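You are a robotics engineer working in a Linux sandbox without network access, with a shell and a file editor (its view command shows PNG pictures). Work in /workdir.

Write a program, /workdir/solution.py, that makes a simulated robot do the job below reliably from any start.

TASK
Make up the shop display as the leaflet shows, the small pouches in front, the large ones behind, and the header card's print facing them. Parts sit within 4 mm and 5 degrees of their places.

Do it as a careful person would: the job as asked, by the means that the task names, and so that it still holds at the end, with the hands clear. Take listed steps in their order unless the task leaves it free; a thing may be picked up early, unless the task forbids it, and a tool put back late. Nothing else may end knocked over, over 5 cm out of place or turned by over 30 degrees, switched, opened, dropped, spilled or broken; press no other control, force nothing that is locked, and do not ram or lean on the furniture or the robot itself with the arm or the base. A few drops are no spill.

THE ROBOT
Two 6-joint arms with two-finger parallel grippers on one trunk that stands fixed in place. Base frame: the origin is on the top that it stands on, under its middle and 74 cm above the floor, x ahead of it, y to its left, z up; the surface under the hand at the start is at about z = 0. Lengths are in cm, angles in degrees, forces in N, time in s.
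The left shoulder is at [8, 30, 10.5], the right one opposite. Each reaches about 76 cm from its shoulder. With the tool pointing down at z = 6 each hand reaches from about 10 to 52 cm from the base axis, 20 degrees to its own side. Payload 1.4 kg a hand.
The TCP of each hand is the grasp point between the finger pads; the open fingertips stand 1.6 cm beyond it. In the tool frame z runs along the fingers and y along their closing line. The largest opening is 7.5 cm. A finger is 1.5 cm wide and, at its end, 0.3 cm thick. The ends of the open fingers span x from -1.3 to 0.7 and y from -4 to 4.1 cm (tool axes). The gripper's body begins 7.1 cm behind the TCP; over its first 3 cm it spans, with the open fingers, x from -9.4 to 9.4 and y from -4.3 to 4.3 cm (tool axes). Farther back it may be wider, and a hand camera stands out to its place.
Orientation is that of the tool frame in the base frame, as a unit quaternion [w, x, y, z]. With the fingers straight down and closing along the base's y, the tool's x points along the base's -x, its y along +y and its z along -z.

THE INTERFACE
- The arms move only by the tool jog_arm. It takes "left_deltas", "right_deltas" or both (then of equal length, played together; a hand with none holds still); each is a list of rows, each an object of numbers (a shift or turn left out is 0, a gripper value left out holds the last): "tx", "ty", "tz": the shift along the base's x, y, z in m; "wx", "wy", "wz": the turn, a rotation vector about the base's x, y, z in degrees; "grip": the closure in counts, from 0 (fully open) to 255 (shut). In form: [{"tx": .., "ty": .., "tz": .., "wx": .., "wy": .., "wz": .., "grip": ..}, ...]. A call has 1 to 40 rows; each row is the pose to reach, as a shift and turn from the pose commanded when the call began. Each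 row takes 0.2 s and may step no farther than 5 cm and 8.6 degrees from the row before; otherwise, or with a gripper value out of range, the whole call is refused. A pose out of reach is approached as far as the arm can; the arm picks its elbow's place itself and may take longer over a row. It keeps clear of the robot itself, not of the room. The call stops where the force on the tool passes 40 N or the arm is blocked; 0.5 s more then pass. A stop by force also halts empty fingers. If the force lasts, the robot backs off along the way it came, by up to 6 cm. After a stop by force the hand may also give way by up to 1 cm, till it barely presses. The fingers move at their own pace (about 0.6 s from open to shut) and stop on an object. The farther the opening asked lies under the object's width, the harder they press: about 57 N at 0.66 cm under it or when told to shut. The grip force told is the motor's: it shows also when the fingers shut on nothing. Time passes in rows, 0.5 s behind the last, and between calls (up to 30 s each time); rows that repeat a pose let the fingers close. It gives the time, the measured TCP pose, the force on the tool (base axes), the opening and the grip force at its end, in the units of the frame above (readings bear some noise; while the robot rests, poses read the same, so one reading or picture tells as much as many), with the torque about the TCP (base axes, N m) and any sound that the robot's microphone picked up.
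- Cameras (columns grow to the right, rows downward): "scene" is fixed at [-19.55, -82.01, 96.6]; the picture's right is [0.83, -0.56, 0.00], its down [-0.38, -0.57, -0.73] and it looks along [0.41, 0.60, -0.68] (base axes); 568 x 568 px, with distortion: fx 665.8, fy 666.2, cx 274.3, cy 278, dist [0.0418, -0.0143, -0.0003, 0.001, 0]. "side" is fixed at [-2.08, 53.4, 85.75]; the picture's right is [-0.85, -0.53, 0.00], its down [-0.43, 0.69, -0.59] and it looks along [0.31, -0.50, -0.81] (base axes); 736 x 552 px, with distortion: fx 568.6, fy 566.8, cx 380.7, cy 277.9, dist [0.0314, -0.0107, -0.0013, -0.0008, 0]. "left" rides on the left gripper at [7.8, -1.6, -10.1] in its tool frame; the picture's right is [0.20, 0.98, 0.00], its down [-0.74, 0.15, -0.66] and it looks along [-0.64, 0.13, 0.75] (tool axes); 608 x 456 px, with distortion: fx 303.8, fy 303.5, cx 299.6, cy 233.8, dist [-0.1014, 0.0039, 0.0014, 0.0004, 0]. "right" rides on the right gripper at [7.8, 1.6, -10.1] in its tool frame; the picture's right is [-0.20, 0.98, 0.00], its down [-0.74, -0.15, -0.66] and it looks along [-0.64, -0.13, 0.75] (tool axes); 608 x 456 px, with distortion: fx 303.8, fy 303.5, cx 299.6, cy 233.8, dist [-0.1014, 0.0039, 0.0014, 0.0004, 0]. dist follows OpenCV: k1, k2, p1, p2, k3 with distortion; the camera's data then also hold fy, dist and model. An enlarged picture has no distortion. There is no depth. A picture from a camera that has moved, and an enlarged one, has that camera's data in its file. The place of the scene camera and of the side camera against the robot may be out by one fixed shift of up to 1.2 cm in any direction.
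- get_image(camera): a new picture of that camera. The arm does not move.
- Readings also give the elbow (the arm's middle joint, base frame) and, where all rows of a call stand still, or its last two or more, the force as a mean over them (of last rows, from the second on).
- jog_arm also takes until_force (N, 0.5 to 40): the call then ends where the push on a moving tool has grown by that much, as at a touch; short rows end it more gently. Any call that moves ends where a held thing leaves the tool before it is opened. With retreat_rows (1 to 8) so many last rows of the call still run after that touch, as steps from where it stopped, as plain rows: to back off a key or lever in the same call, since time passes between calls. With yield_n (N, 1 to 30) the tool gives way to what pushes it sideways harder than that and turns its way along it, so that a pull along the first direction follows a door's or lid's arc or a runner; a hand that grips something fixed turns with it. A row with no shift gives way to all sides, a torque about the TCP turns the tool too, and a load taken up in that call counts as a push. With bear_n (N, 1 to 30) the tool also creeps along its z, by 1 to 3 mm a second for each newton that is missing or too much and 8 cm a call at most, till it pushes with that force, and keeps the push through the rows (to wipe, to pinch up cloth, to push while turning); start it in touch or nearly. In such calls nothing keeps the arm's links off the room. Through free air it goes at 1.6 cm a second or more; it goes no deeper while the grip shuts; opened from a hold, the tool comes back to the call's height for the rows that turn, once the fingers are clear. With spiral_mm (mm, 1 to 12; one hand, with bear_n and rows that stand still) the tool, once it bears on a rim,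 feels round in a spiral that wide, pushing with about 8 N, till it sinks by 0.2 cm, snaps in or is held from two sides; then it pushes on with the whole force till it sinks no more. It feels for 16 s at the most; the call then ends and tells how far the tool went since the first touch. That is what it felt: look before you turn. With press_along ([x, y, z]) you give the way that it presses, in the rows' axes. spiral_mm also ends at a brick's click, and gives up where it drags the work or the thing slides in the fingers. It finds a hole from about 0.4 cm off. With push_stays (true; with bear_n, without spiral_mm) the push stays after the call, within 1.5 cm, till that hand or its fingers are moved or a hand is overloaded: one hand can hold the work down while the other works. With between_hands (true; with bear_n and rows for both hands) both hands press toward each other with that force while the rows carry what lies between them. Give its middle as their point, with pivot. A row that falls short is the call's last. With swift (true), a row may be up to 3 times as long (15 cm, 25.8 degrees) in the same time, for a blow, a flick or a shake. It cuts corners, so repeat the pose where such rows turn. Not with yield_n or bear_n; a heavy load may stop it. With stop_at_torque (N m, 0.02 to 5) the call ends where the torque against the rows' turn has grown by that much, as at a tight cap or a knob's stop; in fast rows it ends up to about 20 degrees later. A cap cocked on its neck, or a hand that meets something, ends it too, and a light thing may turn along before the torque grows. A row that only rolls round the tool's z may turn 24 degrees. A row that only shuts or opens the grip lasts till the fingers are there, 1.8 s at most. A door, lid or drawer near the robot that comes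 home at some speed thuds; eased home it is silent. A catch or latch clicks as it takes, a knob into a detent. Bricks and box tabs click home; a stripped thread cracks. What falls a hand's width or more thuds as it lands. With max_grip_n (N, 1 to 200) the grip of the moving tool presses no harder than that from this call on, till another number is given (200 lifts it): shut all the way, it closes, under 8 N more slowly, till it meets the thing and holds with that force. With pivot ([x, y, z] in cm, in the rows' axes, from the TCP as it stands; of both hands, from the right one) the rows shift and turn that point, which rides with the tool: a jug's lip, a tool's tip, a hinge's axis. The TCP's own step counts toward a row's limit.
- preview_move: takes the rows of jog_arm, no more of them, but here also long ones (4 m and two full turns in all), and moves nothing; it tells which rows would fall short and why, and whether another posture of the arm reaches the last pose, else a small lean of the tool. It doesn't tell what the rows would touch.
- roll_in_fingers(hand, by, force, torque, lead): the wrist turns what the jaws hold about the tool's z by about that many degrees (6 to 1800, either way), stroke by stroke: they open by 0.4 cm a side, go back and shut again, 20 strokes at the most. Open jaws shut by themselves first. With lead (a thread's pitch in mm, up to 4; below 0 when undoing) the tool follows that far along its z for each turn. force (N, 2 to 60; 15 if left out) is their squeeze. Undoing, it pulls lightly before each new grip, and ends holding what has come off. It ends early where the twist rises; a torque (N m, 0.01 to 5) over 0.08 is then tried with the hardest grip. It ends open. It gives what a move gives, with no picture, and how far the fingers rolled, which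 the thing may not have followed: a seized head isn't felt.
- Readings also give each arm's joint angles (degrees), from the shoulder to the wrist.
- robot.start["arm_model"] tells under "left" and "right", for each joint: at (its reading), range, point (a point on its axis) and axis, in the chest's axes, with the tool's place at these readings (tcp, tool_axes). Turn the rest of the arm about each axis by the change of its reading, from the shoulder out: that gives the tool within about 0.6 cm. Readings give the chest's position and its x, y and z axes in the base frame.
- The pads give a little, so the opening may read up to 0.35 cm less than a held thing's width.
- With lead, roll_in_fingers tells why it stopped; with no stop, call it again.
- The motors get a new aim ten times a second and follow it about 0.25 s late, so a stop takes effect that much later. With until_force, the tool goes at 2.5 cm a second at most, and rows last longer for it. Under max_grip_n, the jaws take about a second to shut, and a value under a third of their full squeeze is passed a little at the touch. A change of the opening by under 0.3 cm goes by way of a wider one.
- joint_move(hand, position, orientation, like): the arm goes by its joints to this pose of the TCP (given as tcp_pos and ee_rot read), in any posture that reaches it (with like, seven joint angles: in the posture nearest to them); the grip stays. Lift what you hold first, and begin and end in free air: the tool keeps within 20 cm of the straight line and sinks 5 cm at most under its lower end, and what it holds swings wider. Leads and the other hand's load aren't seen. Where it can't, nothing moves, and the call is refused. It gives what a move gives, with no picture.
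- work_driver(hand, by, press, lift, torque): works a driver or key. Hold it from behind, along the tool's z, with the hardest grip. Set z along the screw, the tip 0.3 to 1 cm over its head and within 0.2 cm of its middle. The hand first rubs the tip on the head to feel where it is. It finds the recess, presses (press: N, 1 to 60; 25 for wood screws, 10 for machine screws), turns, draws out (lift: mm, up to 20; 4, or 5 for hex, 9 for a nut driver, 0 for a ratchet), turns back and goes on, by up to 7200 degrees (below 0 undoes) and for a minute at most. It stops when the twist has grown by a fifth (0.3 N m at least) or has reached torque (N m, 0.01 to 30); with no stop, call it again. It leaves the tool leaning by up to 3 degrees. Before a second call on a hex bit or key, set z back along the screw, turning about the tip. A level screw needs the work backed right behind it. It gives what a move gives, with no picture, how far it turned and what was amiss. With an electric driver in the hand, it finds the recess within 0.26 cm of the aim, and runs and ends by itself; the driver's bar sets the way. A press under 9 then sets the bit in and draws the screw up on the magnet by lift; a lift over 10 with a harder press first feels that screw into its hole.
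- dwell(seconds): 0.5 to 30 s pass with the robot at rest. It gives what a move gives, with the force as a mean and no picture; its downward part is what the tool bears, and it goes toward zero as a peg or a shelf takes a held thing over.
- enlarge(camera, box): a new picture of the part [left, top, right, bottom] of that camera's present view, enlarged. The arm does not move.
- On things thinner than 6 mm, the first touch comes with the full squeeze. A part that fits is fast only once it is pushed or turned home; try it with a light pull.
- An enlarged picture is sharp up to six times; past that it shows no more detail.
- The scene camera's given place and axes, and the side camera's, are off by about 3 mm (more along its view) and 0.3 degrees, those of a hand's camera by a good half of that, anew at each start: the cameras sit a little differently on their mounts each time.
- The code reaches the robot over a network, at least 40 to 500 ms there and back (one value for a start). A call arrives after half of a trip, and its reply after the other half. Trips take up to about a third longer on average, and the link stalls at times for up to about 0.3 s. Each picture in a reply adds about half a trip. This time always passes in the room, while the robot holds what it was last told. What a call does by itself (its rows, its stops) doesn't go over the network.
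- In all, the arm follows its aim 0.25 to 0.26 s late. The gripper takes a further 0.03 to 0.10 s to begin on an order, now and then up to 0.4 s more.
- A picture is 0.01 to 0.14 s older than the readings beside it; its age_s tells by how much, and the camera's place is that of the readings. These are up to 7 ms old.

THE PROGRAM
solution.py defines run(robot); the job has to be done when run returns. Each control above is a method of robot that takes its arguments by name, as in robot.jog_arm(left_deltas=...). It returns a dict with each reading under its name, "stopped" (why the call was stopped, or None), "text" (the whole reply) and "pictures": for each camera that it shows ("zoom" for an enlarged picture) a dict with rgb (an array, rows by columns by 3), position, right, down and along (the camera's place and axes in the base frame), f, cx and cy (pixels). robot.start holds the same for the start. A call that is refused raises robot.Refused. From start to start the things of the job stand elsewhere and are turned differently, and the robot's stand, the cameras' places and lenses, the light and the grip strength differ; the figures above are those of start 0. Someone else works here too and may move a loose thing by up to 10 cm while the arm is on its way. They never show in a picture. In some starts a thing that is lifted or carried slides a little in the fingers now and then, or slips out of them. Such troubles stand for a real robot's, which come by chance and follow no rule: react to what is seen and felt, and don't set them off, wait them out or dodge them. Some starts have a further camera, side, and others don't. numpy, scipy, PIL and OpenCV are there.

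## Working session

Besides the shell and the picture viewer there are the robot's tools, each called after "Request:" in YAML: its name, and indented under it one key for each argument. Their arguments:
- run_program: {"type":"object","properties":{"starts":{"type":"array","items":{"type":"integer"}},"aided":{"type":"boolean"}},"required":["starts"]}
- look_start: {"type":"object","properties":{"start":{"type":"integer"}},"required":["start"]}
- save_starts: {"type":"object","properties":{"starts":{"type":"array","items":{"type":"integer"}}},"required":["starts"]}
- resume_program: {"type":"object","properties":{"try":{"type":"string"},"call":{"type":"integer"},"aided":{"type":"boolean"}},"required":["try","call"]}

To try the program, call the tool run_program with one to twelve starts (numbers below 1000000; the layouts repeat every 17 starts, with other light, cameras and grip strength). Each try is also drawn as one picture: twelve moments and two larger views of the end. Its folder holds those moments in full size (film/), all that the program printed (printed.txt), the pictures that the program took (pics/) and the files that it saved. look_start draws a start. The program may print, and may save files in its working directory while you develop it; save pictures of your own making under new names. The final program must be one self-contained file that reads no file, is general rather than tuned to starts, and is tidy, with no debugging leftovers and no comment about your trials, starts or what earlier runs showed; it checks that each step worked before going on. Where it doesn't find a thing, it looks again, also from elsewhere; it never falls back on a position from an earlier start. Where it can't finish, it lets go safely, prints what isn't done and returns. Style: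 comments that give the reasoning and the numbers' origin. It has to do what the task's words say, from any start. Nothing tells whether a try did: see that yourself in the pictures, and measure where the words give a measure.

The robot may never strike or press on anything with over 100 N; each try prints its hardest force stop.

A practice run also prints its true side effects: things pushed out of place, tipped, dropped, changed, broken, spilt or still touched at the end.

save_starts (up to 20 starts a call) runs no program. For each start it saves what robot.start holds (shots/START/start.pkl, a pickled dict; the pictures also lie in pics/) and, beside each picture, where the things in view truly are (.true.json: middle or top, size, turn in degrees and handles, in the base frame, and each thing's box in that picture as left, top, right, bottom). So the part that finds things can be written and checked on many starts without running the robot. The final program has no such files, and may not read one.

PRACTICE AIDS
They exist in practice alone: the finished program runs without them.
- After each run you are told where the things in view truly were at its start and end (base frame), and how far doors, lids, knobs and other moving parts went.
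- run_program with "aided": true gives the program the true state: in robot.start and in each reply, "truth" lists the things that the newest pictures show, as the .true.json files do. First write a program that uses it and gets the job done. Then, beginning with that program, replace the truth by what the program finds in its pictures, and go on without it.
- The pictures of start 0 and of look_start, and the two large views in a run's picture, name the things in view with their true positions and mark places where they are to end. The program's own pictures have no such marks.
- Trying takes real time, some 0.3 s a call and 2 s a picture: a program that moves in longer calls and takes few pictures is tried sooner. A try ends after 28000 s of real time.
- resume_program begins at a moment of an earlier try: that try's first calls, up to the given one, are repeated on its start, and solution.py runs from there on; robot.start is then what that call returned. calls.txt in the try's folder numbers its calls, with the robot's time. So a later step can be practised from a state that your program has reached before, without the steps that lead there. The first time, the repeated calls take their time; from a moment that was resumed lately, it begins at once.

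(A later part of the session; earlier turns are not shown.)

```bash
cd /workdir && sed -n 420,900p solution.py
```

```text
    total = rgb.sum(-1) + 30
    red, green, blue = rgb[..., 0], rgb[..., 1], rgb[..., 2]
    return np.stack([np.log(total), (red - blue) / total, (green - (red + blue) / 2) / total], -1)


def picture_pose(picture):
    u, _, vt = np.linalg.svd(np.array([picture["right"], picture["down"], picture["along"]], float).T)
    return pose(u @ vt, picture["position"])


class View:
    """A picture, its camera's pose T, and the pixels that the robot itself covers."""

    def __init__(self, picture, T=None):
        self.rgb, self.lens, self.clutter = picture["rgb"], None, np.False_
        self.height, self.width = self.rgb.shape[:2]
        self.focal = np.array([picture["f"], picture.get("fy", picture["f"])], float)
        self.centre = np.array([picture["cx"], picture["cy"]], float)
        self.dist = np.array(picture.get("dist", np.zeros(5)), float)
        self.T = picture_pose(picture) if T is None else T
        self.smooth = cv2.GaussianBlur(self.rgb.astype(np.float32), (0, 0), 0.7)
        self.covered = np.zeros((self.height, self.width), np.uint8)

    @property
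    def eye(self):
        return self.T[:3, 3]

    def project(self, points):
        """Pixels and depths."""
        Q = (points - self.eye) @ self.T[:3, :3]
        x, y = Q[..., 0] / np.maximum(Q[..., 2], 0.5), Q[..., 1] / np.maximum(Q[..., 2], 0.5)
        k1, k2, p1, p2, _ = self.dist
        r2 = np.minimum(x * x + y * y, 2.5)
        gain = 1 + k1 * r2 + k2 * r2 * r2
        bent = np.stack([x * gain + 2 * p1 * x * y + p2 * (r2 + 2 * x * x),
                         y * gain + 2 * p2 * x * y + p1 * (r2 + 2 * y * y)], -1)
        return bent * self.focal + self.centre, Q[..., 2]

    def slack(self, points):
        """Pixels that an edge there may be out by: one, and 0.6 mm for the error of the models."""
        return np.hypot(1, 0.06 * self.focal[0] / np.maximum(norm(points - self.eye), 6))

    def rays(self, pixels):
        xy = cv2.undistortPoints(((pixels - self.centre) / self.focal).reshape(-1, 1, 2), np.eye(3), self.dist)
        return unit(np.c_[xy[:, 0], np.ones(len(xy))] @ self.T[:3, :3].T)

    def lookup(self, image, pixels):
        column = np.clip(np.rint(pixels[..., 0]), 0, self.width - 1).astype(int)
        return image[np.clip(np.rint(pixels[..., 1]), 0, self.height - 1).astype(int), column]

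    def shows(self, points, border=4):
        """The points' pixels, and whether they are in the picture and not covered."""
        pixels, depth = self.project(points)
        inside = (pixels > border).all(-1) & (pixels < np.array([self.width, self.height]) - 1 - border).all(-1)
        return pixels, inside & (depth > 2) & (self.lookup(self.covered, pixels) == 0)

    def cover_spheres(self, centres, radii):
        around = np.linspace(0, 2 * np.pi, 12, endpoint=False)[:, None]
        for centre, radius in zip(centres, radii):
            sight = unit(centre - self.eye)
            a = unit(np.cross(sight, self.T[:3, 1]))
            self.cover_hull(centre + radius * (np.cos(around) * a + np.sin(around) * np.cross(sight, a)))

    def cover_hull(self, points):
        pixels, depth = self.project(points)
        if depth.min() > 1:
            cv2.fillConvexPoly(self.covered, cv2.convexHull(np.rint(pixels).astype(np.int32)), 1)

    def cover_gripper(self, tool, opening, pad=0.2):
        """The camera's own fingers and body, as convex pieces with a margin for the mount."""
        # Finger sections: z, x from, x to, thickness.
        sections = [(1.6, -0.65, 0.65, 0.27), (-1.3, -3.0, 0.7, 0.65), (-6.8, -8.5, 0.7, 2.7), (-8.5, -10, 0.7, 2.7)]
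        for side, pair in itertools.product((-1, 1), zip(sections, sections[1:])):
            self.cover_hull(apply(tool, [(x, side * (opening / 2 + y), z + pad) for z, a, b, thick in pair
                                         for x in (a - pad, b + pad) for y in (-pad, thick + pad)]))
        self.cover_hull(apply(tool, list(itertools.product((-6, 1), (-4.6, 4.6), (-6.2, -10.5)))))


class Edges:
    """Points along the visible edges of some things, each with the direction across it in the
    picture and the change of tone that is expected in that direction. Offsets across an edge are
    counted in steps of its slack."""

    def __init__(self, view, targets, others=(), gap=5):
        lines = np.concatenate([apply(T, solid.lines(apply(inv(T), view.eye))) for solid, T in targets])
        along = lines[:, 1] - lines[:, 0]
        ends = view.project(lines)[0]
        length = (np.minimum(norm(ends[:, 1] - ends[:, 0]), norm(along) * view.focal[0] / 6)
                  / view.slack(lines.mean(1)))
        count = np.minimum(length / gap + (np.arange(len(lines)) * 0.618) % 1, 300).astype(int)
        line = np.repeat(np.arange(len(lines)), count)
        share = (np.arange(len(line)) - np.repeat(np.cumsum(count) - count, count) + 0.5) / count[line]
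        points = lines[line, 0] + along[line] * share[:, None]
        keep = np.unique(np.rint(points / 0.03).astype(int) @ (1, 1 << 16, 1 << 32), return_index=True)[1]
        keep = keep[view.shows(points[keep])[1]]
        points, along = points[keep], unit(along[line[keep]])

        # An edge shows where the rays just to either side of it meet different surfaces.
        reach, sight = norm(points - view.eye), unit(points - view.eye)
        across = unit(np.cross(sight, along))
        (near_a, mat_a, normal_a), (near_b, mat_b, normal_b) = (
            cast([*targets, *others], view.eye, unit(points + side * 0.012 * across - view.eye)) for side in (-1, 1))
        change = LOOK[mat_b] - LOOK[mat_a]
        # Faces that look up are lighter; wood is lighter or darker than the table by the light.
        change[:, 0] += 0.45 * (normal_b[:, 2] - normal_a[:, 2]) - 0.2 * (norm(normal_b) - norm(normal_a))
        change[(mat_a != mat_b) & (np.minimum(mat_a, mat_b) <= WOOD)
               & ~np.isin(np.maximum(mat_a, mat_b), (WHITE, NAVY, PAPER)), 0] = 0
        change *= TONE_WEIGHT
        with np.errstate(invalid="ignore"):
            # A hollow corner only darkens softly, so it can't be placed.
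            hollow = ((np.abs(near_a - near_b) < 0.35) & (mat_a == mat_b)
                      & (((normal_b - normal_a) * across).sum(1) < 0))
        keep = ((np.abs(np.minimum(near_a, near_b) - reach) < 0.35) & ~hollow & (norm(change) > 0.15)
                & (mat_a != UNKNOWN) & (mat_b != UNKNOWN))
        self.view, self.points, self.change = view, points[keep], unit(change[keep])
        self.pixels = view.project(self.points)[0]
        self.along = unit(view.project(self.points + 0.02 * along[keep])[0] - self.pixels)
        sideways = view.project(self.points + 0.02 * across[keep])[0] - self.pixels
        self.slack = view.slack(self.points)[:, None]
        self.across = unit(sideways - (sideways * self.along).sum(1)[:, None] * self.along) * self.slack

    def __len__(self):
        return len(self.points)

    def move(self, M):
        self.points = apply(M, self.points)
        self.pixels = self.view.project(self.points)[0]

    def jacobian(self, centre):
        """Steps across each edge for a unit of each part of a twist about centre."""
        return np.stack([((self.view.project(apply(twist(x, centre), self.points))[0] - self.pixels)
                          * self.across).sum(1) * 1e3 for x in 1e-3 * np.eye(6)], 1) / self.slack ** 2

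    def profiles(self, reach, rows=slice(None)):
        """Offsets across the edges in half steps, and at each the change of tone in the expected
        direction and the plain contrast."""
        offsets, rgb = np.arange(-reach - 1, reach + 1.01, 0.5), 0
        for aside in (-1.5, 0, 1.5):
            at = ((self.pixels[rows] + aside * self.along[rows])[:, None]
                  + self.across[rows, None] * offsets[:, None]).astype(np.float32)
            rgb = rgb + cv2.remap(self.view.smooth, at, None, cv2.INTER_LINEAR, borderMode=cv2.BORDER_REPLICATE) / 3
        tone = tones(rgb) * TONE_WEIGHT
        strength = ((tone[:, 4:] - tone[:, :-4]) * self.change[rows, None]).sum(2)
        strength *= self.view.lookup(self.view.covered, at[:, 2:-2]) == 0
        return offsets[2:-2], strength.astype(np.float32), norm(rgb[:, 3:-1] - rgb[:, 1:-3])

    def match(self, reach):
        """Offset of the best fitting edge in the picture within reach, and whether there is one."""
        offsets, strength, contrast = self.profiles(reach)
        peak = (strength >= cv2.dilate(strength, np.ones((1, 5)))) & (strength > 0.035)
        peak[:, [0, 1, -2, -1]] = False
        score = peak * np.minimum(strength, 0.2) * np.exp(-0.5 * (offsets / (0.6 * reach)) ** 2)
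        row, k = np.arange(len(self)), np.clip(score.argmax(1), 3, len(offsets) - 4)
        k += contrast[row[:, None], k[:, None] + np.arange(-2, 3)].argmax(1) - 2
        a, b, c = (contrast[row, k + i] for i in (-1, 0, 1))
        return offsets[k] + 0.5 * np.clip((a - c) / np.minimum(2 * (a - 2 * b + c), -1e-6), -0.5, 0.5), score.max(1) > 0


def rough_twist(edge_sets, centre, covariance):
    """Search the prior for the twist that lays the most edge points on edges of the pictures:
    random tries, then ever finer ones round the best."""
    root = np.linalg.cholesky(covariance)
    rows = slice(None, None, 1 + sum(map(len, edge_sets)) // 350)
    J = np.concatenate([edges.jacobian(centre)[rows] @ root for edges in edge_sets]).astype(np.float32)
    scatter = np.percentile(norm(J), 70)
    reach = int(np.clip(3 * scatter, 6, 120))
    strength = np.concatenate([edges.profiles(reach, rows)[1] for edges in edge_sets])
    peak = (strength > 0.042) & (strength >= cv2.dilate(strength, np.ones((1, 5))))
    index, width = np.arange(peak.shape[1]), peak.shape[1]
    before = index - np.maximum.accumulate(np.where(peak, index, -999), 1)
    after = np.minimum.accumulate(np.where(peak, index, 999)[:, ::-1], 1)[:, ::-1] - index
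    to_peak = np.minimum(before, after) / 2
    tries, step, tolerance = np.vstack([np.zeros(6), RNG.normal(size=(4000, 6))]), 0.5, max(scatter / 4, 1.2)
    while True:
        table = np.exp(-0.5 * (to_peak / tolerance) ** 2)
        table -= table.mean(1, keepdims=True)
        table[:, [0, -1]] = 0
        column = np.clip(2 * (tries.astype(np.float32) @ J.T + reach) + 0.5, 0, width - 1).astype(int)
        score = table.ravel()[column + np.arange(len(J)) * width].mean(1) - 0.002 * (tries ** 2).sum(1)
        best = tries[np.argsort(-score)[:60]]
        if tolerance <= 1.2 and step < 0.1:
            return root @ best[0]
        tolerance, step = max(tolerance * 0.75, 1.2), step * 0.72
        shape = np.linalg.cholesky(np.linalg.inv(2 * J.T @ J / len(J) / tolerance ** 2 + np.eye(6) / max(step, 0.15) ** 2))
        tries = np.vstack([best, np.repeat(best, 25, 0) + RNG.normal(size=(1500, 6)) @ shape.T])


class Fit:
    """The rigid move M of the targets that lays their edges on those in the views, given a prior
    covariance about centre. count edge points agree to a step; share is their part of all, and
    worst their part of those that tell the level direction which fits least."""

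    def __init__(self, views, targets, others, centre, covariance, search=True):
        def sample(x):
            sets = [Edges(view, moved(twist(x, centre), targets), others) for view in views]
            return [edges for edges in sets if len(edges) > 3]

        self.M, self.centre, self.information = np.eye(4), centre, np.zeros((6, 6))
        self.covariance, self.count, self.share, self.worst, self.expected = covariance, 0, 0.0, 0.0, 0
        x, prior = np.zeros(6), np.linalg.inv(covariance)
        edge_sets = sample(x)
        if search and edge_sets:
            x = rough_twist(edge_sets, centre, covariance)
            edge_sets = sample(x)
        for reach in (6, 5, 4, 3, 3):
            if reach == 4:
                edge_sets = sample(x)
            if not edge_sets:
                return
            offsets, found = (np.concatenate(part) for part in zip(*[edges.match(reach) for edges in edge_sets]))
            J = np.concatenate([edges.jacobian(centre + x[:3]) for edges in edge_sets])
            dx = np.zeros(6)
            for _ in range(6):
                # Neighbouring points err alike, so each counts as if it were good to 2.5 steps.
                weight = found / (1 + ((offsets - J @ dx) / (0.25 * reach)) ** 2) ** 2 / 6
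                information = J.T @ (J * weight[:, None])
                dx = np.linalg.solve(information + prior, J.T @ (weight * offsets) - prior @ x)
            for edges in edge_sets:
                edges.move(twist(dx, centre + x[:3]))
            x = np.r_[x[:3] + dx[:3], rotvec(rot(dx[3:]) @ rot(x[3:]))]
        self.x, self.M, self.information = x, twist(x, centre), information
        self.covariance = np.linalg.inv(information + prior)
        agree = found & (np.abs(offsets - J @ dx) < 1)
        self.expected, self.count, self.share = len(found), int(agree.sum()), agree.mean()
        J = unit(J[:, :2])
        self.worst = np.linalg.eigvals(np.linalg.solve(J.T @ J + 4 * np.eye(2), J[agree].T @ J[agree] + 2 * np.eye(2))).real.min()

    @property
    def good(self):
        """Fits that hold have shares of 0.55 to 0.95, those that miss mostly under 0.45."""
        return self.share > 0.5 and self.count > 20 or self.share > 0.85 and self.count > 12

    @property
    def firm(self):
        """A box that has slid along its sides still fits half of its edges."""
        return self.good and self.worst > 0.4


# --------------------------------------------------------- searching the whole table top

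def likelihoods():
    """Log chance of each colour class in a picture (columns) for each true material (rows)."""
    table = np.full((BLANK + 1, UNKNOWN + 1), 0.015)
    for material, chances in {
            TABLE: {TABLE: 0.7, WHITE: 0.17, WOOD: 0.04}, ROOM: {WHITE: 0.65, WOOD: 0.35},
            WOOD: {WOOD: 0.8, TABLE: 0.06, WHITE: 0.03}, WHITE: {WHITE: 0.4, TABLE: 0.5, WOOD: 0.06},
            PAPER: {WHITE: 0.75, TABLE: 0.12, WOOD: 0.1}, INK: {WOOD: 0.85, WHITE: 0.15},
            BLANK: {WHITE: 0.88, WOOD: 0.12},
            NAVY: {NAVY: 0.5, BLUE: 0.3, TABLE: 0.08, WHITE: 0.06},
            **{c: {c: 0.85, TABLE: 0.04, WHITE: 0.02, WOOD: 0.02} for c in COLOURS}}.items():
        table[material, list(chances)] = list(chances.values())
    table[BLUE, NAVY], table[:, UNKNOWN] = 0.1, 1
    return np.log(table).astype(np.float32)


LIKELIHOOD = likelihoods()
TABLE_TOP = np.array([(x, y, 0.0) for x in range(4, 62, 2) for y in range(-50, 62, 2)])


def balanced(view):
    """Hue, saturation and value, after the grey table has given the white balance."""
    pixels, shown = view.shows(TABLE_TOP)
    samples = view.lookup(view.smooth, pixels[shown]) if shown.sum() > 40 else view.smooth[::8, ::8].reshape(-1, 3)
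    saturation = 1 - samples.min(1) / (samples.max(1) + 1)
    samples = samples[saturation <= max(min(np.percentile(saturation, 60), 0.22), np.percentile(saturation, 10))]
    grey = np.median(samples[samples.sum(1) >= np.percentile(samples.sum(1), 20)], 0)
    return cv2.split(cv2.cvtColor(view.smooth / grey.astype(np.float32), cv2.COLOR_RGB2HSV))


def colour_classes(view):
    """Each pixel's material by its hue."""
    hue, saturation, value = balanced(view)
    hue = (hue + 30) % 360 - 30
    seen = np.where(value > 1.2, WHITE, TABLE).astype(np.uint8)
    for material, low, high, least in ((WOOD, 20, 48, 0.26), (ORANGE, 7, 23, 0.55), (RED, -15, 7, 0.45),
                                       (GREEN, 70, 130, 0.4), (NAVY, 210, 250, 0.27), (BLUE, 215, 250, 0.62)):
        seen[(hue > low) & (hue <= high) & (saturation > least) & (value > 0.12)] = material
    return seen


def print_classes(view):
    """WOOD for what is a fifth darker than its surroundings, as print is in light or shade; else WHITE."""
    _, saturation, value = balanced(view)
    size = int(view.focal[0] * 10 / norm(view.eye - (55, 15, 10))) | 1
    lightness = cv2.blur(value * (1 - saturation), (size // 10 | 1,) * 2)
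    paper = cv2.morphologyEx(lightness, cv2.MORPH_CLOSE, np.ones((size, size), np.uint8))
    return np.where(lightness < 0.8 * paper, WOOD, WHITE).astype(np.uint8)


def skin_of(things, step):
    rows = [(solid.skin(step), T) for solid, T in things]
    return np.vstack([np.c_[apply(T, skin[:, :3]), skin[:, 3:6] @ T[:3, :3].T, skin[:, 6]] for skin, T in rows])


def grid(x, y, step):
    return np.array([(a, b, 0.0) for a in np.arange(x[0], x[1] + 1e-6, step) for b in np.arange(y[0], y[1] + 1e-6, step)])


def around(p, half, step):
    return p + grid((-half, half), (-half, half), step)


def in_front(things, eye, points):
    """Which of the points have none of the things between them and the eye."""
    return cast(things, eye, unit(points - eye))[0] > norm(points - eye) - 0.5


class Survey:
    """Tells how much better the pictures' colours are explained with a thing at some place than
    without it: the gain in log chance, summed over its visible surface in square cm."""

    CELL = 3

    def __init__(self, views, classify=colour_classes):
        self.views, self.seen = views, [classify(view) for view in views]
        for view, seen in zip(views, self.seen):
            seen[view.covered > 0] = seen[[0, -1]] = seen[:, [0, -1]] = UNKNOWN
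        self.rays = [view.rays(np.mgrid[:view.height:self.CELL, :view.width:self.CELL].reshape(2, -1).T[:, ::-1]
                               + (self.CELL - 1) / 2) for view in views]

    def layer(self, things):
        """Distance and material of the things on a coarse raster of each picture."""
        return [cast(things, view.eye, rays)[:2] for view, rays in zip(self.views, self.rays)]

    @staticmethod
    def merge(layers):
        merged = []
        for stack in zip(*layers):
            distance, material = (np.array(part) for part in zip(*stack))
            merged.append((distance.min(0), np.take_along_axis(material, distance.argmin(0)[None], 0)[0]))
        return merged

    def contradictions(self, things):
        """Raster cells of each picture with a colour missing or a pouch's colour in excess; two
        cells, about a centimetre, are allowed for."""
        def near(image, *materials):
            return cv2.dilate(np.isin(image, materials).astype(np.uint8), np.ones((5, 5))) > 0

        for seen, (_, material) in zip(self.seen, self.layer(things)):
            seen = seen[::self.CELL, ::self.CELL]
            material = material.reshape(seen.shape)
            odd = (material == WOOD) & ~near(seen, WOOD, ORANGE, UNKNOWN)
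            for colour in COLOURS:
                alike = {BLUE: NAVY, ORANGE: WOOD}.get(colour, colour)
                odd |= (material == colour) & ~near(seen, colour, alike, UNKNOWN)
                odd |= (seen == colour) & ~near(material, colour, alike, PAPER)
            yield cv2.morphologyEx(odd.astype(np.uint8), cv2.MORPH_OPEN, np.ones((2, 2))) > 0

    def probe(self, skin, places, things=()):
        """For a skin shifted to each of the places: what every picture shows at its points. What the
        things in the skin hide of it is worked out once for each 20 cm square of places."""
        probes, squares = [], np.unique((places - places.min(0)) // 20 @ (1, 100, 0), return_inverse=True)[1]
        for view, seen in zip(self.views, self.seen):
            points = (places[:, None] + skin[:, :3]).astype(np.float32)
            to_eye = view.eye.astype(np.float32) - points
            distance = np.sqrt(np.einsum("ijk,ijk->ij", to_eye, to_eye))
            area = np.einsum("ijk,jk->ij", to_eye, skin[:, 3:6].astype(np.float32)) / distance
            for square in range(squares.max() + 1 if things else 0):
                area[squares == square] *= in_front(things, view.eye - places[squares == square].mean(0), skin[:, :3])
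            place, point = np.nonzero(area > 0)
            pixels, depth = view.project(points[place, point])
            column, row = np.clip(pixels + 0.5, 0, (view.width - 1, view.height - 1)).astype(np.int32).T
            shown = (depth > 3) & (seen[row, column] != UNKNOWN)
            place, point, column, row = place[shown], point[shown], column[shown], row[shown]
            probes.append((place.astype(np.int32), point.astype(np.int16), seen[row, column],
                           row // self.CELL * -(-view.width // self.CELL) + column // self.CELL,
                           distance[place, point], area[place, point]))
        return probes, len(places)

    def gains(self, probe, materials, backdrop):
        probes, count = probe
        total, materials = np.zeros(count), materials.astype(int)
        for (place, point, seen, cell, distance, area), (far, behind) in zip(probes, backdrop):
            gain = LIKELIHOOD[materials[point], seen] - LIKELIHOOD[behind[cell], seen]
            total += np.bincount(place, gain * area * (distance < far[cell] + 0.3), count)
        return total

    def best_poses(self, skin, places, turns, backdrop, count, step, things=()):
        """The best few distinct (gain, pose) among the places and turns, each refined."""
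        def scores(T, spots):
            turned = np.c_[apply(T, skin[:, :3]), skin[:, 3:6] @ T[:3, :3].T]
            return self.gains(self.probe(turned, spots, moved(T, things)), skin[:, 6], backdrop)

        table, found = np.array([scores(T, places) for T in turns]), []
        for _ in range(count):
            k, i = np.unravel_index(table.argmax(), table.shape)
            alike = [norm(rotvec(T @ inv(turns[k]))) < 25 * DEG for T in turns]
            table[np.ix_(alike, norm(places - places[i]) < 2.6 * step)] = -np.inf
            T, place = turns[k], places[i]
            for scale in (1, 0.4):
                spots = around(place, step * scale, step * scale / 2)
                options = [turn(2, angle * scale * DEG) @ T for angle in (-6, -3, 0, 3, 6)]
                local = np.array([scores(option, spots) for option in options])
                k, i = np.unravel_index(local.argmax(), local.shape)
                T, place = options[k], spots[i]
            found.append((local.max(), shift(*place) @ T))
        return sorted(found, key=lambda entry: -entry[0])


def yaws(low, high, step):
    return turn(2, np.arange(low, high, step) * DEG)


def best_fitting(views, poses, things, others, covariance):
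    """Of several rough poses of the things, the one whose edges fit best, with the count and
    share of fitting edge points. Each picture is fitted alone, as each camera errs its own way."""
    results = []
    for T in poses:
        fits = [Fit([view], moved(T, things), others, T[:3, 3], covariance) for view in views]
        best = max(fits, key=lambda fit: 2 * fit.count - fit.expected)
        # With the camera's error, the thing seems above or below the table: follow the line of sight.
        seen, eye = best.M @ T, views[fits.index(best)].eye
        seen[:3, 3] -= (seen[:3, 3] - eye) * seen[2, 3] / (seen[2, 3] - eye[2])
        results.append((sum(max(2.5 * fit.count - fit.expected, 0) for fit in fits), flatten(seen), best))
    return max(results, key=lambda result: result[0])[1:]


ROUGH = spread((1.2, 1.2, 1), (0.5, 0.5, 3))


def find_tray(survey, backdrop, places, contents, others, guesses):
    """The tray's outline doesn't tell front from back; the edges of its labels and slot do."""
    rough = survey.best_poses(skin_of(contents, 3), places, yaws(0, 180 if len(contents) == 1 else 360, 12), backdrop, 4, 2, contents)
    poses = [T @ turn(2, flip) for gain, T in rough if gain >= min(0.5 * rough[0][0], rough[0][0]) for flip in (0, np.pi)]
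    return best_fitting(survey.views, guesses + poses, contents, others, ROUGH)


def find_rack(survey, backdrop, places, contents, others, guesses):
    rough = survey.best_poses(skin_of(contents, 3), places, yaws(0, 360, 12), backdrop, 4, 2, contents)
    return best_fitting(survey.views, guesses + [T for _, T in rough], contents, others, ROUGH)


def find_leaflet(views, places):
    """The wall is as white as the sheet, so it is told by where its title and pictures are."""
    pictures = ([(10, 28.9, 10, 1), (10, 5.2, 3.2, 3.2), (-10, 5, 4.4, 3.4)] + [(y, 22.1, 3.9, 2.3) for y in (15, 5, -5, -15)]
                + [(15, 13.3, 3.9, 2.3), (5, 13.2, 2.8, 2.5), (-5, 13.3, 2.4, 2.5)])
    lean = turn(1, LEAFLET_LEAN)
    rows = [[*apply(lean, (-0.3, y, z)), *apply(lean, (-4, 0, 0)),
             INK if any(abs(y - a) < wide and abs(z - b) < high for a, b, wide, high in pictures) else BLANK]
            for y in np.arange(-19, 20, 2) for z in np.arange(1, 30, 2)]
    survey = Survey(views, print_classes)
    backdrop = [(distance, np.full_like(material, ROOM)) for distance, material in survey.layer([])]
    return survey.best_poses(np.array(rows), places, yaws(-72, 73, 6), backdrop, 5, 2)[0]


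def find_pouches(survey, backdrop, places, solids):
    """Gain and place of each standing pouch. They hide one another, so each in turn is put at its
    best place among the others, and pouches of one colour are tried in each other's places."""
    skins = [solid.skin(1.3) for solid in solids]
    probes = {}
    for solid, skin in zip(solids, skins):
        if solid.high[2] not in probes:
            probes[solid.high[2]] = survey.probe(skin, places)
    spot, layers, gain = {}, {}, {}

    def best(i, leave_out, near=None):
        rest = [j for j in spot if j not in leave_out]
        behind = survey.merge([backdrop] + [layers[j] for j in rest])

        def pick(spots, probe):
            gains = survey.gains(probe, skins[i][:, 6], behind)
            for j in rest:
                gains[norm(spots - spot[j]) < 2 * POUCH_RADIUS - 0.6] = -np.inf
            if near is not None:
                # Taken for another size, a pouch seems up to 5 cm nearer or farther.
                gains[norm(spots - near) > 5] = -np.inf
            return gains.max(), spots[gains.argmax()]

        spots = around(pick(places, probes[solids[i].high[2]])[1], 1.8, 0.3)
        return pick(spots, survey.probe(skins[i], spots))

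    def put(i, worth, place):
        gain[i], spot[i], layers[i] = worth, place, survey.layer([(solids[i], shift(*place))])

    order = sorted(range(len(solids)), key=lambda i: -solids[i].high[2])
    for _ in range(4):
        before = dict(spot)
        for i in order:
            put(i, *best(i, [i]))
        for i, j in itertools.combinations(order, 2):
            if solids[i].materials[0] == solids[j].materials[0]:
```

```bash
cd /workdir && sed -n 900,1400p solution.py
```

```text
            if solids[i].materials[0] == solids[j].materials[0]:
                ways = []
                for a, b in itertools.permutations((spot[i], spot[j])):
                    put(i, *best(i, [i, j], a))
                    ways.append(((gain[i], spot[i]), best(j, [j], b)))
                for k, found in zip((i, j), max(ways, key=lambda way: way[0][0] + way[1][0])):
                    put(k, *found)
        if before and all(norm(before[i] - spot[i]) < 0.7 for i in order):
            break
    return [best(i, [i], spot[i]) for i in range(len(solids))]


# ------------------------------------------------------------------------ keeping clear

def chain(link, a, b, radius, count):
    return [(link, *p, radius) for p in np.linspace(a, b, count)]


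# The arm as spheres (link, x, y, z, radius), sized from pictures of it; link 6 is the tool.
ARM_SPHERES = np.array(
    chain(1, (0, 0, 8), (0, 0, 22), 3.8, 5)
    + chain(2, (0, -2, 0), (0, 2, 0), 3.8, 2) + chain(2, (5, -2, 6), (5, 2, 6), 3.5, 2)
    + chain(2, (9, 0, 6), (24.5, 0, 6), 3.6, 5)
    + chain(3, (4, 0, 4), (7.4, 0, 0), 3.2, 2)
    + [(3, 7.4 + 1.6 * np.cos(a), 1.6 * np.sin(a), z, 1.6) for a in np.arange(6) * np.pi / 3 for z in (5.5, 8.2)]
    + chain(6, (-4.4, 0, -11.5), (-4.4, 0, -16.6), 3.1, 3)
    + [(6, x, y, z, 1.1) for x in np.linspace(-8.5, -0.4, 6) for y in (-3.2, 3.2) for z in (-7.9, -9.3)]
    + [(6, x, y, -8.6, 1.4) for x in (-8.3, -0.6) for y in (-1.1, 1.1)])
# One finger, measured from its pad's face: wedge-shaped, straight on the camera's side.
FINGER_SPHERES = np.array(
    [(0.35, 0.1, 1.3, 0.3), (-0.35, 0.1, 1.3, 0.3), (0.3, 0.2, 0.3, 0.35), (-0.9, 0.2, 0.3, 0.35), (0.2, 0.25, -1.0, 0.45),
     (-2.0, 0.25, -1.0, 0.45), (0.1, 0.5, -2.5, 0.65), (-3.2, 0.5, -2.5, 0.65), (-1.5, 0.5, -2.5, 0.65),
     (-0.1, 0.8, -4.2, 0.9), (-4.6, 0.8, -4.2, 0.9), (-2.3, 0.8, -4.2, 0.9),
     (-0.5, 1.3, -6.2, 1.3), (-3.2, 1.3, -6.2, 1.3), (-6.0, 1.3, -6.2, 1.3), (-8.7, 1.3, -6.9, 1.3)])
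FULL_OPENING = 7.5


def spheres_of(hand, opening=FULL_OPENING, load=()):
    """All spheres of an arm; load holds (x, y, z, radius) rows in the tool frame."""
    side = -1 if hand == "left" else 1
    camera = chain(6, (0.5, 0.6 * side, -11.5), (6, 1.4 * side, -11.3), 0.9, 4) + [(6, 8.5, 1.8 * side, -11.2, 1.9)]
    fingers = [(6, x, s * (y + opening / 2), z, r) for x, y, z, r in FINGER_SPHERES for s in (-1, 1)]
    return np.vstack([ARM_SPHERES, camera, fingers] + [(6, *row) for row in load])


@cache
def spheres_in(solid):
    """Rows of (x, y, z, radius) that stand for a carried pouch or card."""
    if isinstance(solid, Round):
        return np.array([(0, 0, z, POUCH_RADIUS) for z in np.linspace(1.5, solid.high[2] - 2, 4)])
    xs, zs = (np.linspace(solid.low[i] + 0.3, solid.high[i] - 0.3, int((solid.high - solid.low)[i] / 2) + 2) for i in (0, 2))
    return np.array([(x, 0, z, 0.4) for i, x in enumerate(xs) for j, z in enumerate(zs)
                     if x in xs[[0, -1]] or z in zs[[0, -1]] or i % 2 + j % 2 == 0])


def place_spheres(frames, spheres):
    frames = frames[..., spheres[:, 0].astype(int), :3, :]
    return (frames[..., :3] @ spheres[:, 1:4, None])[..., 0] + frames[..., 3]


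class Obstacles:
    """The table, boxes (pose, low corner, high corner) and rods (end, end, radius). Where things
    may stand that aren't known yet, the hand has to stay over the height floor."""

    def __init__(self, boxes, rods, floor=0.0):
        frames = np.array([inv(T @ shift(*np.add(low, high) / 2)) for T, low, high in boxes])
        self.axes = frames[:, :3, :3].transpose(2, 1, 0).reshape(3, -1).astype(np.float32)
        self.origin = frames[:, :3, 3].T.ravel().astype(np.float32)
        self.half = np.array([np.subtract(high, low) / 2 for _, low, high in boxes], np.float32).T
        self.start = np.array([rod[0] for rod in rods], np.float32)
        along = np.array([rod[1] for rod in rods], np.float32) - self.start
        self.length, self.along = norm(along), unit(along)
        self.radius, self.floor = np.array([rod[2] for rod in rods], np.float32), floor

    def distance(self, points):
        P = points.reshape(-1, 3).astype(np.float32)
        if len(P) > 1000:
            # In pieces, the tables of all points against all obstacles stay small.
            return np.concatenate([self.distance(P[i:i + 1000]) for i in range(0, len(P), 1000)]).reshape(points.shape[:-1])
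        out = np.abs(P @ self.axes + self.origin).reshape(len(P), 3, -1) - self.half
        boxes = np.sqrt((np.maximum(out, 0) ** 2).sum(1)) + np.minimum(out.max(1), 0)
        t = P @ self.along.T - (self.start * self.along).sum(1)
        u = np.clip(t, 0, self.length)
        square = (P * P).sum(1)[:, None] - 2 * P @ self.start.T + (self.start ** 2).sum(1) - 2 * t * u + u * u
        rods = np.sqrt(np.maximum(square, 0)) - self.radius
        return np.minimum(P[:, 2], np.minimum(boxes.min(1), rods.min(1))).reshape(points.shape[:-1])


class Planner:
    """Ways through joint space that keep one arm, with its load, clear of the obstacles."""

    def __init__(self, arm, spheres, obstacles):
        self.arm, self.spheres, self.obstacles = arm, spheres, obstacles
        self.outer = spheres[:, 0] >= 3

    def gaps(self, q):
        """Each sphere's place, and its distances from the obstacles, the floor and its own arm. The robot
        goes by its readings in keeping off itself, with margins of its own that are in the radii here."""
        P = place_spheres(links(self.arm.base, q), self.spheres)
        frames, foot = links(self.arm.nominal, q - self.arm.errors[:6]), self.arm.nominal[:3, 3]
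        read, own = place_spheres(frames, self.spheres), np.inf
        shoulder, elbow = frames[..., 1, None, :3, 3], frames[..., 2, None, :3, 3]
        for a, b, radius in ((0 * UP, 7 * UP, 5.7), (foot * (1, 1, 0), foot, 5.0), (foot * (1, -1, 0), foot * (1, -1, 1), 8.3),
                             (shoulder, 0.75 * shoulder + 0.25 * elbow, 5.1), (shoulder, elbow, 3.8)):
            u = np.clip(((read - a) * (b - a)).sum(-1) / ((b - a) ** 2).sum(-1), 0, 1)
            own = np.minimum(own, norm(read - a - u[..., None] * (b - a)) - radius - self.arm.shyness)
        outer = np.where(self.outer, [P[..., 2] - self.obstacles.floor, own], np.inf)
        return P, np.stack([self.obstacles.distance(P), *outer], -2) - self.spheres[:, 4]

    def clearance(self, q):
        return self.gaps(q)[1].min((-2, -1))

    def way(self, start, goal, margin):
        """Corner angles from start to goal, or None. The margin holds but for the ends, where a sphere
        that is nearer than that has to gain room as it moves away."""
        ends = [self.gaps(q) for q in (start, goal)]

        def clear(q):
            (P, gaps), need = self.gaps(q), margin
            for there, gap in ends:
                away = norm(P - there)[:, None]
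                need = np.minimum(need, gap - 0.15 + 0.08 * away + 0.015 * away ** 2)
            return (gaps >= need).all() and usual_posture(q).all()

        def free(a, b):
            # The weights are each joint's longest lever, so nothing moves over 1.2 cm a step.
            q = np.linspace(a, b, int(norm((b - a) * (55, 55, 42, 32, 28, 16)) / 1.2) + 2)
            return clear(q[4::9] if len(q) > 4 else q) and clear(q)

        if free(start, goal):
            return [start, goal]
        trees = [[[start]], [[goal]]]
        for attempt in range(2000):
            grown, other = trees[attempt % 2], trees[1 - attempt % 2]
            route = grown[RNG.integers(len(grown)) if attempt > 40 else 0]
            # Most ways round lead over things, so new corners lean toward a raised arm.
            step = RNG.normal(size=6) * (0.3, 0.2, 0.2, 0.3, 0.3, 0.5) + (0, -0.25, 0, -0.1, 0, 0)
            q = np.clip(route[-1] + step * RNG.uniform(0.3, 1.15) ** 2, *(self.arm.limits + (4 * DEG, -4 * DEG)).T)
            if not free(route[-1], q):
                continue
            grown.append(route + [q])
            for rest in sorted(other, key=lambda r: norm(r[-1] - q))[:3]:
                if free(q, rest[-1]):
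                    corners = (grown[-1] + rest[::-1])[::1 if attempt % 2 == 0 else -1]
                    short, i = [start], 0
                    while i < len(corners) - 1:
                        i = next(j for j in range(len(corners) - 1, i, -1)
                                 if j == i + 1 or free(corners[i], corners[j]))
                        short.append(corners[i])
                    return short
        return None


def usual_posture(q):
    """Rows give tool poses, and the robot finds the same angles for them only away from the
    stretched elbow and with the wrist ahead of the arm's foot."""
    slope = q[..., 1] + q[..., 2]
    ahead = (SHOULDER + UPPER_ARM * np.sin(q[..., 1]) + FOREARM[0] * np.cos(slope) + FOREARM[1] * np.sin(slope)
             + WRIST * np.cos(slope + q[..., 3]))
    return (ahead > 5) & (q[..., 2] > -66 * DEG)


# ------------------------------------------------------------------------------- the arms

class Arm:
    """An arm with its gripper and camera. Its readings are out by degrees, so it keeps a model of
    their errors; angles q, the tool's pose and all goals are the true ones by that model."""

    # Spread of the errors: the joints' zeros, the twist of the arm's foot, that of the camera's mount.
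    ERRORS = np.r_[np.array([1.2, 1.2, 1.2, 3.5, 2.5, 2.5]) * DEG, 1.8, 1.0, 0.7, np.array([0.5, 1.2, 0.3]) * DEG,
                   [0.25] * 3, [0.2 * DEG] * 3]
    # What the model leaves over: the gears' play and the links' sag.
    REST = spread(0.08, 0.2)

    def __init__(self, robot, hand):
        self.robot, self.hand, self.nominal = robot, hand, ARM_BASE[hand]
        self.side = np.sign(self.nominal[1, 3])
        self.note(robot.start)
        self.home, self.command = self.reading, forward(self.nominal, self.reading)
        self.lens = View(robot.start["pictures"][hand])
        self.mount = inv(self.command) @ self.lens.T
        self.lens.cover_gripper(self.command, FULL_OPENING)
        self.lead, self.wanted, self.shyness = np.zeros(6), self.reading, 0.0
        self.sightings, self.calibrated = [], False
        self.calibrate()

    def note(self, reply):
        R = Rotation.from_quat(np.roll(reply[f"{self.hand}_ee_rot"], -1)).as_matrix()
        self.reply, self.opening = reply, reply[f"{self.hand}_opening"]
        self.reading = inverse(self.nominal, pose(R, reply[f"{self.hand}_tcp_pos"]))

    @property
    def q(self):
        return self.reading + self.errors[:6]

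    @property
    def aim(self):
        return self.wanted + self.errors[:6]

    @property
    def pose(self):
        return forward(self.base, self.q)

    def angles(self, T):
        return inverse(self.base, T)

    def room(self, q):
        """Angle left to the nearest joint limit; negative if beyond one or out of reach. The
        elbow's last degrees add little reach, so they count for less."""
        room = np.minimum(q - self.limits[:, 0], self.limits[:, 1] - q).min(-1)
        return np.where(usual_posture(q), np.minimum(room, 0.3 * (q[..., 2] + 62 * DEG)), -1.0)

    # The model of its errors

    def camera(self, reading, errors=None):
        errors = self.errors if errors is None else errors
        base = twist(errors[6:12], self.nominal[:3, 3]) @ self.nominal
        return forward(base, reading + errors[:6]) @ self.mount @ twist(errors[12:], np.zeros(3))

    def sensitivity(self, reading):
        """The camera's twist for one standard deviation of each error."""
        T = self.camera(reading)
        return np.stack([difference(T, self.camera(reading, self.errors + step)) for step in np.diag(self.ERRORS / 100)], 1) * 100

    def calibrate(self):
        """Fit the errors to the sightings (reading, camera pose, information). Besides, the tool
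        is within about a centimetre of its reading in the starting posture."""
        self.errors = np.zeros(len(self.ERRORS))
        for step in range(8):
            J, T = self.sensitivity(self.home), self.camera(self.home)
            lever = (T @ inv(self.mount) - T)[:3, 3]
            J = J[:3] + np.cross(J[3:].T, lever).T
            miss = forward(self.nominal, self.home)[:3, 3] - T[:3, 3] - lever
            A, b = np.eye(len(self.ERRORS)) + J.T @ J, J.T @ miss - self.errors / self.ERRORS
            for reading, T, information in self.sightings:
                J, miss = self.sensitivity(reading), difference(self.camera(reading), T)
                W = np.linalg.solve(np.eye(6) + information @ self.REST, information)
                if step > 2:
                    W = W / (1 + miss @ W @ miss / 8)
                A, b = A + J.T @ W @ J, b + J.T @ W @ miss
            self.errors = self.errors + np.linalg.solve(A, b) * self.ERRORS
        self.doubt = np.linalg.inv(A)
        self.base = twist(self.errors[6:12], self.nominal[:3, 3]) @ self.nominal
        # The robot keeps its readings within their ranges; the hard stops lie 2 degrees past those.
        self.limits = LIMITS + np.clip(self.errors[:6, None], (-2 * DEG, -np.inf), (np.inf, 2 * DEG))

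    # Looking

    def look(self):
        picture = self.robot.get_image(camera=self.hand)["pictures"][self.hand]
        self.reading = inverse(self.nominal, picture_pose(picture) @ inv(self.mount))
        view = View(picture, self.camera(self.reading))
        view.cover_gripper(self.pose, self.opening, 0.2 if self.sightings else 0.4)
        return view

    def preview(self, q):
        """The camera as it would stand at these angles, for telling what it would show."""
        self.lens.T = self.camera(q - self.errors[:6])
        return self.lens

    def looking_at(self, target, nearest, farthest, count=1500):
        """Random reachable angles from which the camera has the target over the fingers."""
        offset = target - self.base[:3, 3]
        tools = pointing(np.arctan2(offset[1], offset[0]) + RNG.normal(size=count) * 50 * DEG,
                         RNG.uniform(-15, 85, count) * DEG, RNG.normal(size=count) * 15 * DEG)
        sight = unit(np.c_[RNG.uniform(-0.2, 0.2, count), RNG.uniform(-0.3, -0.05, count), np.ones(count)])
        local = apply(self.mount, sight * RNG.uniform(nearest, farthest, (count, 1)))
        tools[:, :3, 3] = target - np.einsum("ijk,ik->ij", tools[:, :3, :3], local)
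        q = self.angles(tools)
        return q[(self.room(q) > 8 * DEG) & (np.abs(q[:, 4]) < 60 * DEG)]

    # Moving

    def jog(self, poses, **extra):
        rows = [dict(zip(("tx", "ty", "tz", "wx", "wy", "wz"),
                         (difference(self.command, T) / np.repeat((100, DEG), 3)).tolist()), **extra) for T in poses]
        try:
            self.note(self.robot.jog_arm(**{f"{self.hand}_deltas": rows}))
        except self.robot.Refused as refusal:
            raise Trouble(f"a move was refused: {refusal}") from refusal
        self.command = poses[-1]
        stopped, short = self.reply["stopped"], "out of reach" in self.reply["text"]
        if stopped or short:
            self.shyness += 0.5 * ("would meet" in self.reply["text"])
            self.resume()
            raise Surprise(f"the {self.hand} arm {stopped}") if stopped else Trouble(f"the {self.hand} arm fell short")

    def resume(self):
        """When a call ends early, the commanded pose isn't known; a move to where the tool is sets it."""
        self.command, self.lead, self.wanted = forward(self.nominal, self.reading), np.zeros(6), self.reading
        position, orientation, like = (list(self.reply[f"{self.hand}_{key}"]) for key in ("tcp_pos", "ee_rot", "joint angles"))
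        with suppress(self.robot.Refused):
            self.note(self.robot.joint_move(hand=self.hand, position=position, orientation=orientation, like=like))

    def follow(self, corners, pace=3.6):
        """Go through these angles, at most pace cm a row. The arm is a quarter second late, so
        each sharp corner is held for a row."""
        def commands(q):
            return forward(self.nominal, np.clip(q - self.errors[:6] + self.lead, *LIMITS.T))

        corners, poses = np.array(corners), []
        bends = np.r_[(unit(np.diff(corners[:-1], axis=0)) * unit(np.diff(corners[1:], axis=0))).sum(1) < 0.9, False]
        for a, b, bend in zip(corners, corners[1:], bends):
            fine = commands(np.linspace(a, b, 13))
            steps = np.array([difference(A, B) for A, B in zip(fine, fine[1:])])
            count = int(12 * max(norm(steps[:, :3]).max() / pace, norm(steps[:, 3:]).max() / (1.9 * pace * DEG))) + 1
            poses += [*commands(np.linspace(a, b, count + 1)[1:])] + [fine[-1]] * int(bend)
        poses[:1] = between(self.command, poses[0], 4.8, 8.3 * DEG)
        # In 22 rows the tool turns by less than half a turn, which a rotation vector can tell.
        for first in range(0, len(poses), 22):
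            self.jog(poses[first:first + 22])
        self.wanted = corners[-1] - self.errors[:6]

    def line(self, *goals, pace=1.0):
        """Straight from the last aim through the tool poses."""
        poses = [forward(self.base, self.aim)]
        for goal in goals:
            poses += between(poses[-1], goal, pace * 0.95, pace * 1.8 * DEG)
        q = self.angles(np.array(poses))
        if self.room(q).min() < -1.5 * DEG:
            raise Trouble(f"out of the {self.hand} arm's reach")
        self.follow(q, pace)

    def miss(self, points):
        """How far these points of the tool frame are from where the aim puts them; height matters less."""
        return norm((apply(self.pose, points) - apply(forward(self.base, self.aim), points)) * (1, 1, 0.6)).max()

    def settle(self, points, tolerance=0.08, tries=4):
        """Friction leaves each joint some tenths of a degree short, so add what is missing to the
        command till the points are there."""
        for _ in range(tries):
            if self.miss(points) < tolerance:
                break
            self.lead = np.clip(self.lead + self.aim - self.q, -1.2 * DEG, 1.2 * DEG)
            self.follow([self.aim] * 3)

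    def relax(self):
        """Command the pose that it is in, so that it stops pressing and won't jump."""
        self.lead = np.zeros(6)
        self.follow([self.q] * 2)

    def grip(self, opening):
        self.jog([self.command] * 3, grip=round(255 * (1 - opening / FULL_OPENING)))

    def column(self, T, height, pivot=(0, 0, 0)):
        """Angles for rising straight up from the tool pose T. Higher up the wrist can't point
        straight down, so the tool tilts outward, about the pivot (tool frame), as far as it must."""
        angles, tilt, centre = [self.angles(T)], 0.0, apply(T, pivot)
        axis = np.cross(unit((centre - self.base[:3, 3]) * (1, 1, 0)), UP)
        for z in np.linspace(0, height, int(height) + 2)[1:]:
            tilts = tilt + np.arange(0, 6, 0.5) * DEG
            q = self.angles(np.array([twist(np.r_[z * UP, axis * angle], centre) @ T for angle in tilts]))
            usable = np.flatnonzero(self.room(q) >= min(self.room(angles[0]), 4 * DEG))
            if not len(usable):
                break
            tilt = tilts[usable[0]]
            angles.append(q[usable[0]])
        return angles


# ------------------------------------------------------------------------- what is where

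class Thing:
    """A solid, placed in the frame of what carries it: tray, rack, an arm, or None for the table.
    goal is its place in the tray, origin the carrier and place that it was last taken from, and
    setbacks lists the hands and tool poses that didn't work."""

    def __init__(self, name, solid, goal=None, carrier=None, local=None):
        self.name, self.solid, self.goal, self.carrier, self.local = name, solid, goal, carrier, local
        self.round, self.origin, self.dropped = isinstance(solid, Round), None, False
        self.failures, self.settings, self.setbacks, self.last_seen = 0, 0, [], np.full(3, np.inf)

    @property
    def held(self):
        return isinstance(self.carrier, Arm)

    @property
    def placed(self):
        return isinstance(self.carrier, Thing) and self.carrier.solid is TRAY

    @property
    def known(self):
        return self.local is not None and (not isinstance(self.carrier, Thing) or self.carrier.known)

    @property
    def pose(self):
        return self.local if self.carrier is None else self.carrier.pose @ self.local

    @property
    def standing(self):
        """The pose to grip it in: the fingers set a card upright as they shut."""
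        return self.pose if self.round else self.pose @ inv(self.local) @ upright(self.local)

    def put(self, T, carrier=None):
        self.carrier, self.local = carrier, T if carrier is None else inv(carrier.pose) @ T

    def lose(self):
        """It isn't where it should be. A pouch is then searched for everywhere; a card is taken to be
        where it came from, unless it is seen to have dropped into its slot."""
        self.last_seen, self.dropped = self.pose[:3, 3] * (1, 1, 0), True
        self.carrier, self.local = (None, None) if self.round else self.origin

    def points(self, T=None):
        """A lattice over its bounding box."""
        lattice = list(itertools.product(*np.linspace(self.solid.low, self.solid.high, 3).T))
        return apply(self.pose if T is None else T, lattice)


def models(things):
    return [(thing.solid, thing.pose) for thing in things if thing.known]


def in_sight(view, points, others):
    """Which of the points the camera has in its picture, with none of the others before them."""
    return view.shows(points)[1] & in_front(others, view.eye, points)


def behind(eye, points, centres, radii):
    """Which of the points are hidden from the eye by spheres; there may be a stack of sets of those."""
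    along = (centres - eye) @ unit(points - eye).T
    return ((norm(centres - eye)[..., None] ** 2 - along ** 2 < radii[:, None] ** 2) & (along < norm(points - eye))).any(-2)


RIM = np.array([(x, y, TRAY_HEIGHT) for x in np.linspace(-13, 13, 5) for y in np.linspace(-10, 10, 5) if abs(x) > 12 or abs(y) > 9])
TRAY_BOXES = [((-TRAY_X, -TRAY_Y, 0), (TRAY_X, TRAY_Y, FLOOR)), ((-TRAY_X, -TRAY_Y, 0), (TRAY_X, WALL - TRAY_Y, TRAY_HEIGHT)),
              ((-TRAY_X, SLOT_Y - 0.5, 0), (TRAY_X, TRAY_Y, TRAY_HEIGHT)),
              ((-TRAY_X, -TRAY_Y, 0), (WALL - TRAY_X, TRAY_Y, TRAY_HEIGHT)), ((TRAY_X - WALL, -TRAY_Y, 0), (TRAY_X, TRAY_Y, TRAY_HEIGHT))]
RACK_BOXES = [((-7.4, -10.2, 0), (7.4, 10.2, RACK_FLOOR))] + [((x, -10, 0), (x + 2.1, 10, RACK_FLOOR + RACK_DEPTH)) for x in (-6.8, 4.7)]
# The leaflet stands with its foot near the back wall; the side wall is over 54 cm to its left.
WALL_BOXES = [((LEAFLET_FOOT + 1, -150, 0), (60, 150, 150)), ((-150, 54, 0), (60, 100, 150))]
TALLEST = {"pouch": 11.0, "card": 17.5}


class Bench:
    """The things and the arms: where they are, and the moves and looks that keep that known."""

    def __init__(self, robot):
        self.robot, self.arms = robot, [Arm(robot, hand) for hand in ARM_BASE]
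        self.lenses = {name: View(picture) for name, picture in robot.start["pictures"].items() if name not in ARM_BASE}
        self.tray, self.rack, self.leaflet = Thing("tray", TRAY), Thing("rack", RACK), Thing("leaflet", LEAFLET)
        goals = [shift(x, ROW_Y[1], FLOOR) @ turn(2, np.pi / 2) for x in CROSS_X] + [shift(0, y, FLOOR) for y in (*GUIDE_Y, SLOT_Y)]
        names = [f"short divider {n}" for n in (1, 2, 3)] + [f"long divider {n}" for n in (2, 1)] + ["header card"]
        self.cards = [Thing(name, solid, goal, self.rack, T) for name, goal, (solid, T) in zip(names, goals, RACKED)]
        self.pouches = [Thing(f"{size} {word} pouch", make_pouch(height, colour), shift(x, y, FLOOR))
                        for size, height, y in zip(("small", "medium", "large"), POUCH_HEIGHTS, ROW_Y)
                        for (colour, word), x in zip(COLOURS.items(), COLUMN_X)]
        self.header, self.things = self.cards[-1], [self.tray, self.rack, self.leaflet] + self.cards + self.pouches

    def other(self, arm):
        return self.arms[arm is self.arms[0]]

    def group(self, carrier):
        return [thing for thing in self.things if thing is carrier or thing.carrier is carrier]

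    def but(self, things):
        return models(thing for thing in self.things if thing not in things)

    # Keeping clear

    def spheres(self, arm, opening=None):
        load = [(*apply(thing.local, row[:3]), row[3]) for thing in self.group(arm) for row in spheres_in(thing.solid)]
        return spheres_of(arm.hand, arm.opening if opening is None else opening, load)

    def body(self, arm, q=None):
        """Centres and radii of the arm's spheres."""
        spheres = self.spheres(arm)
        return place_spheres(links(arm.base, arm.q if q is None else q), spheres), spheres[:, 4]

    def obstacles(self, arm, leave_out=(), postures=None, floor=0.0):
        """All that the arm could meet; the other arm as it stands, or in the given postures."""
        other, boxes = self.other(arm), []
        rods = MAST + [(other.base[:3, 3] * (1, 1, 0), other.base[:3, 3], 5.0)]
        for q in [other.q] if postures is None else postures:
            # The robot keeps its arms 2.5 cm apart of itself.
            rods += [(centre, centre, radius + 2.5 + arm.shyness) for centre, radius in zip(*self.body(other, q)) if radius > 0.8]
        for thing in self.things:
            if not thing.known or thing in leave_out or thing.carrier is arm:
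                continue
            if thing.round:
                rods.append((*apply(thing.pose, [UP, UP * (thing.solid.high[2] - POUCH_RADIUS)]), POUCH_RADIUS))
            elif thing in (self.tray, self.rack):
                boxes += [(thing.pose, *box) for box in (TRAY_BOXES if thing is self.tray else RACK_BOXES)]
            elif thing is self.leaflet:
                boxes.append((thing.pose @ turn(1, LEAFLET_LEAN), (-0.8, -LEAFLET_HALF - 0.5, 0), (1, LEAFLET_HALF + 0.5, LEAFLET_LENGTH + 0.5)))
                boxes.append((thing.pose, (7, -LEAFLET_HALF, 0), (LEAFLET_FOOT, LEAFLET_HALF, 10)))
                boxes += [(thing.pose, *box) for box in WALL_BOXES]
            else:
                boxes.append((thing.pose, thing.solid.low, thing.solid.high))
        # Behind the arms' feet nothing is in any picture.
        boxes.append((np.eye(4), (-60, -150, 0), (-25, 150, 150)))
        return Obstacles(boxes, rods, floor)

    def floor(self):
        """How high the hands must stay for the sake of things not found yet."""
        return max([TALLEST["pouch" if thing.round else "card"] for thing in self.cards + self.pouches if not thing.known] + [0])

    def planner(self, arm, floor=0.0, **choices):
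        return Planner(arm, self.spheres(arm), self.obstacles(arm, floor=max(floor, self.floor()), **choices))

    def travel(self, arm, goals, margin=2.0, floor=0.0):
        """Go to the first of the goal angles to which there is a way."""
```

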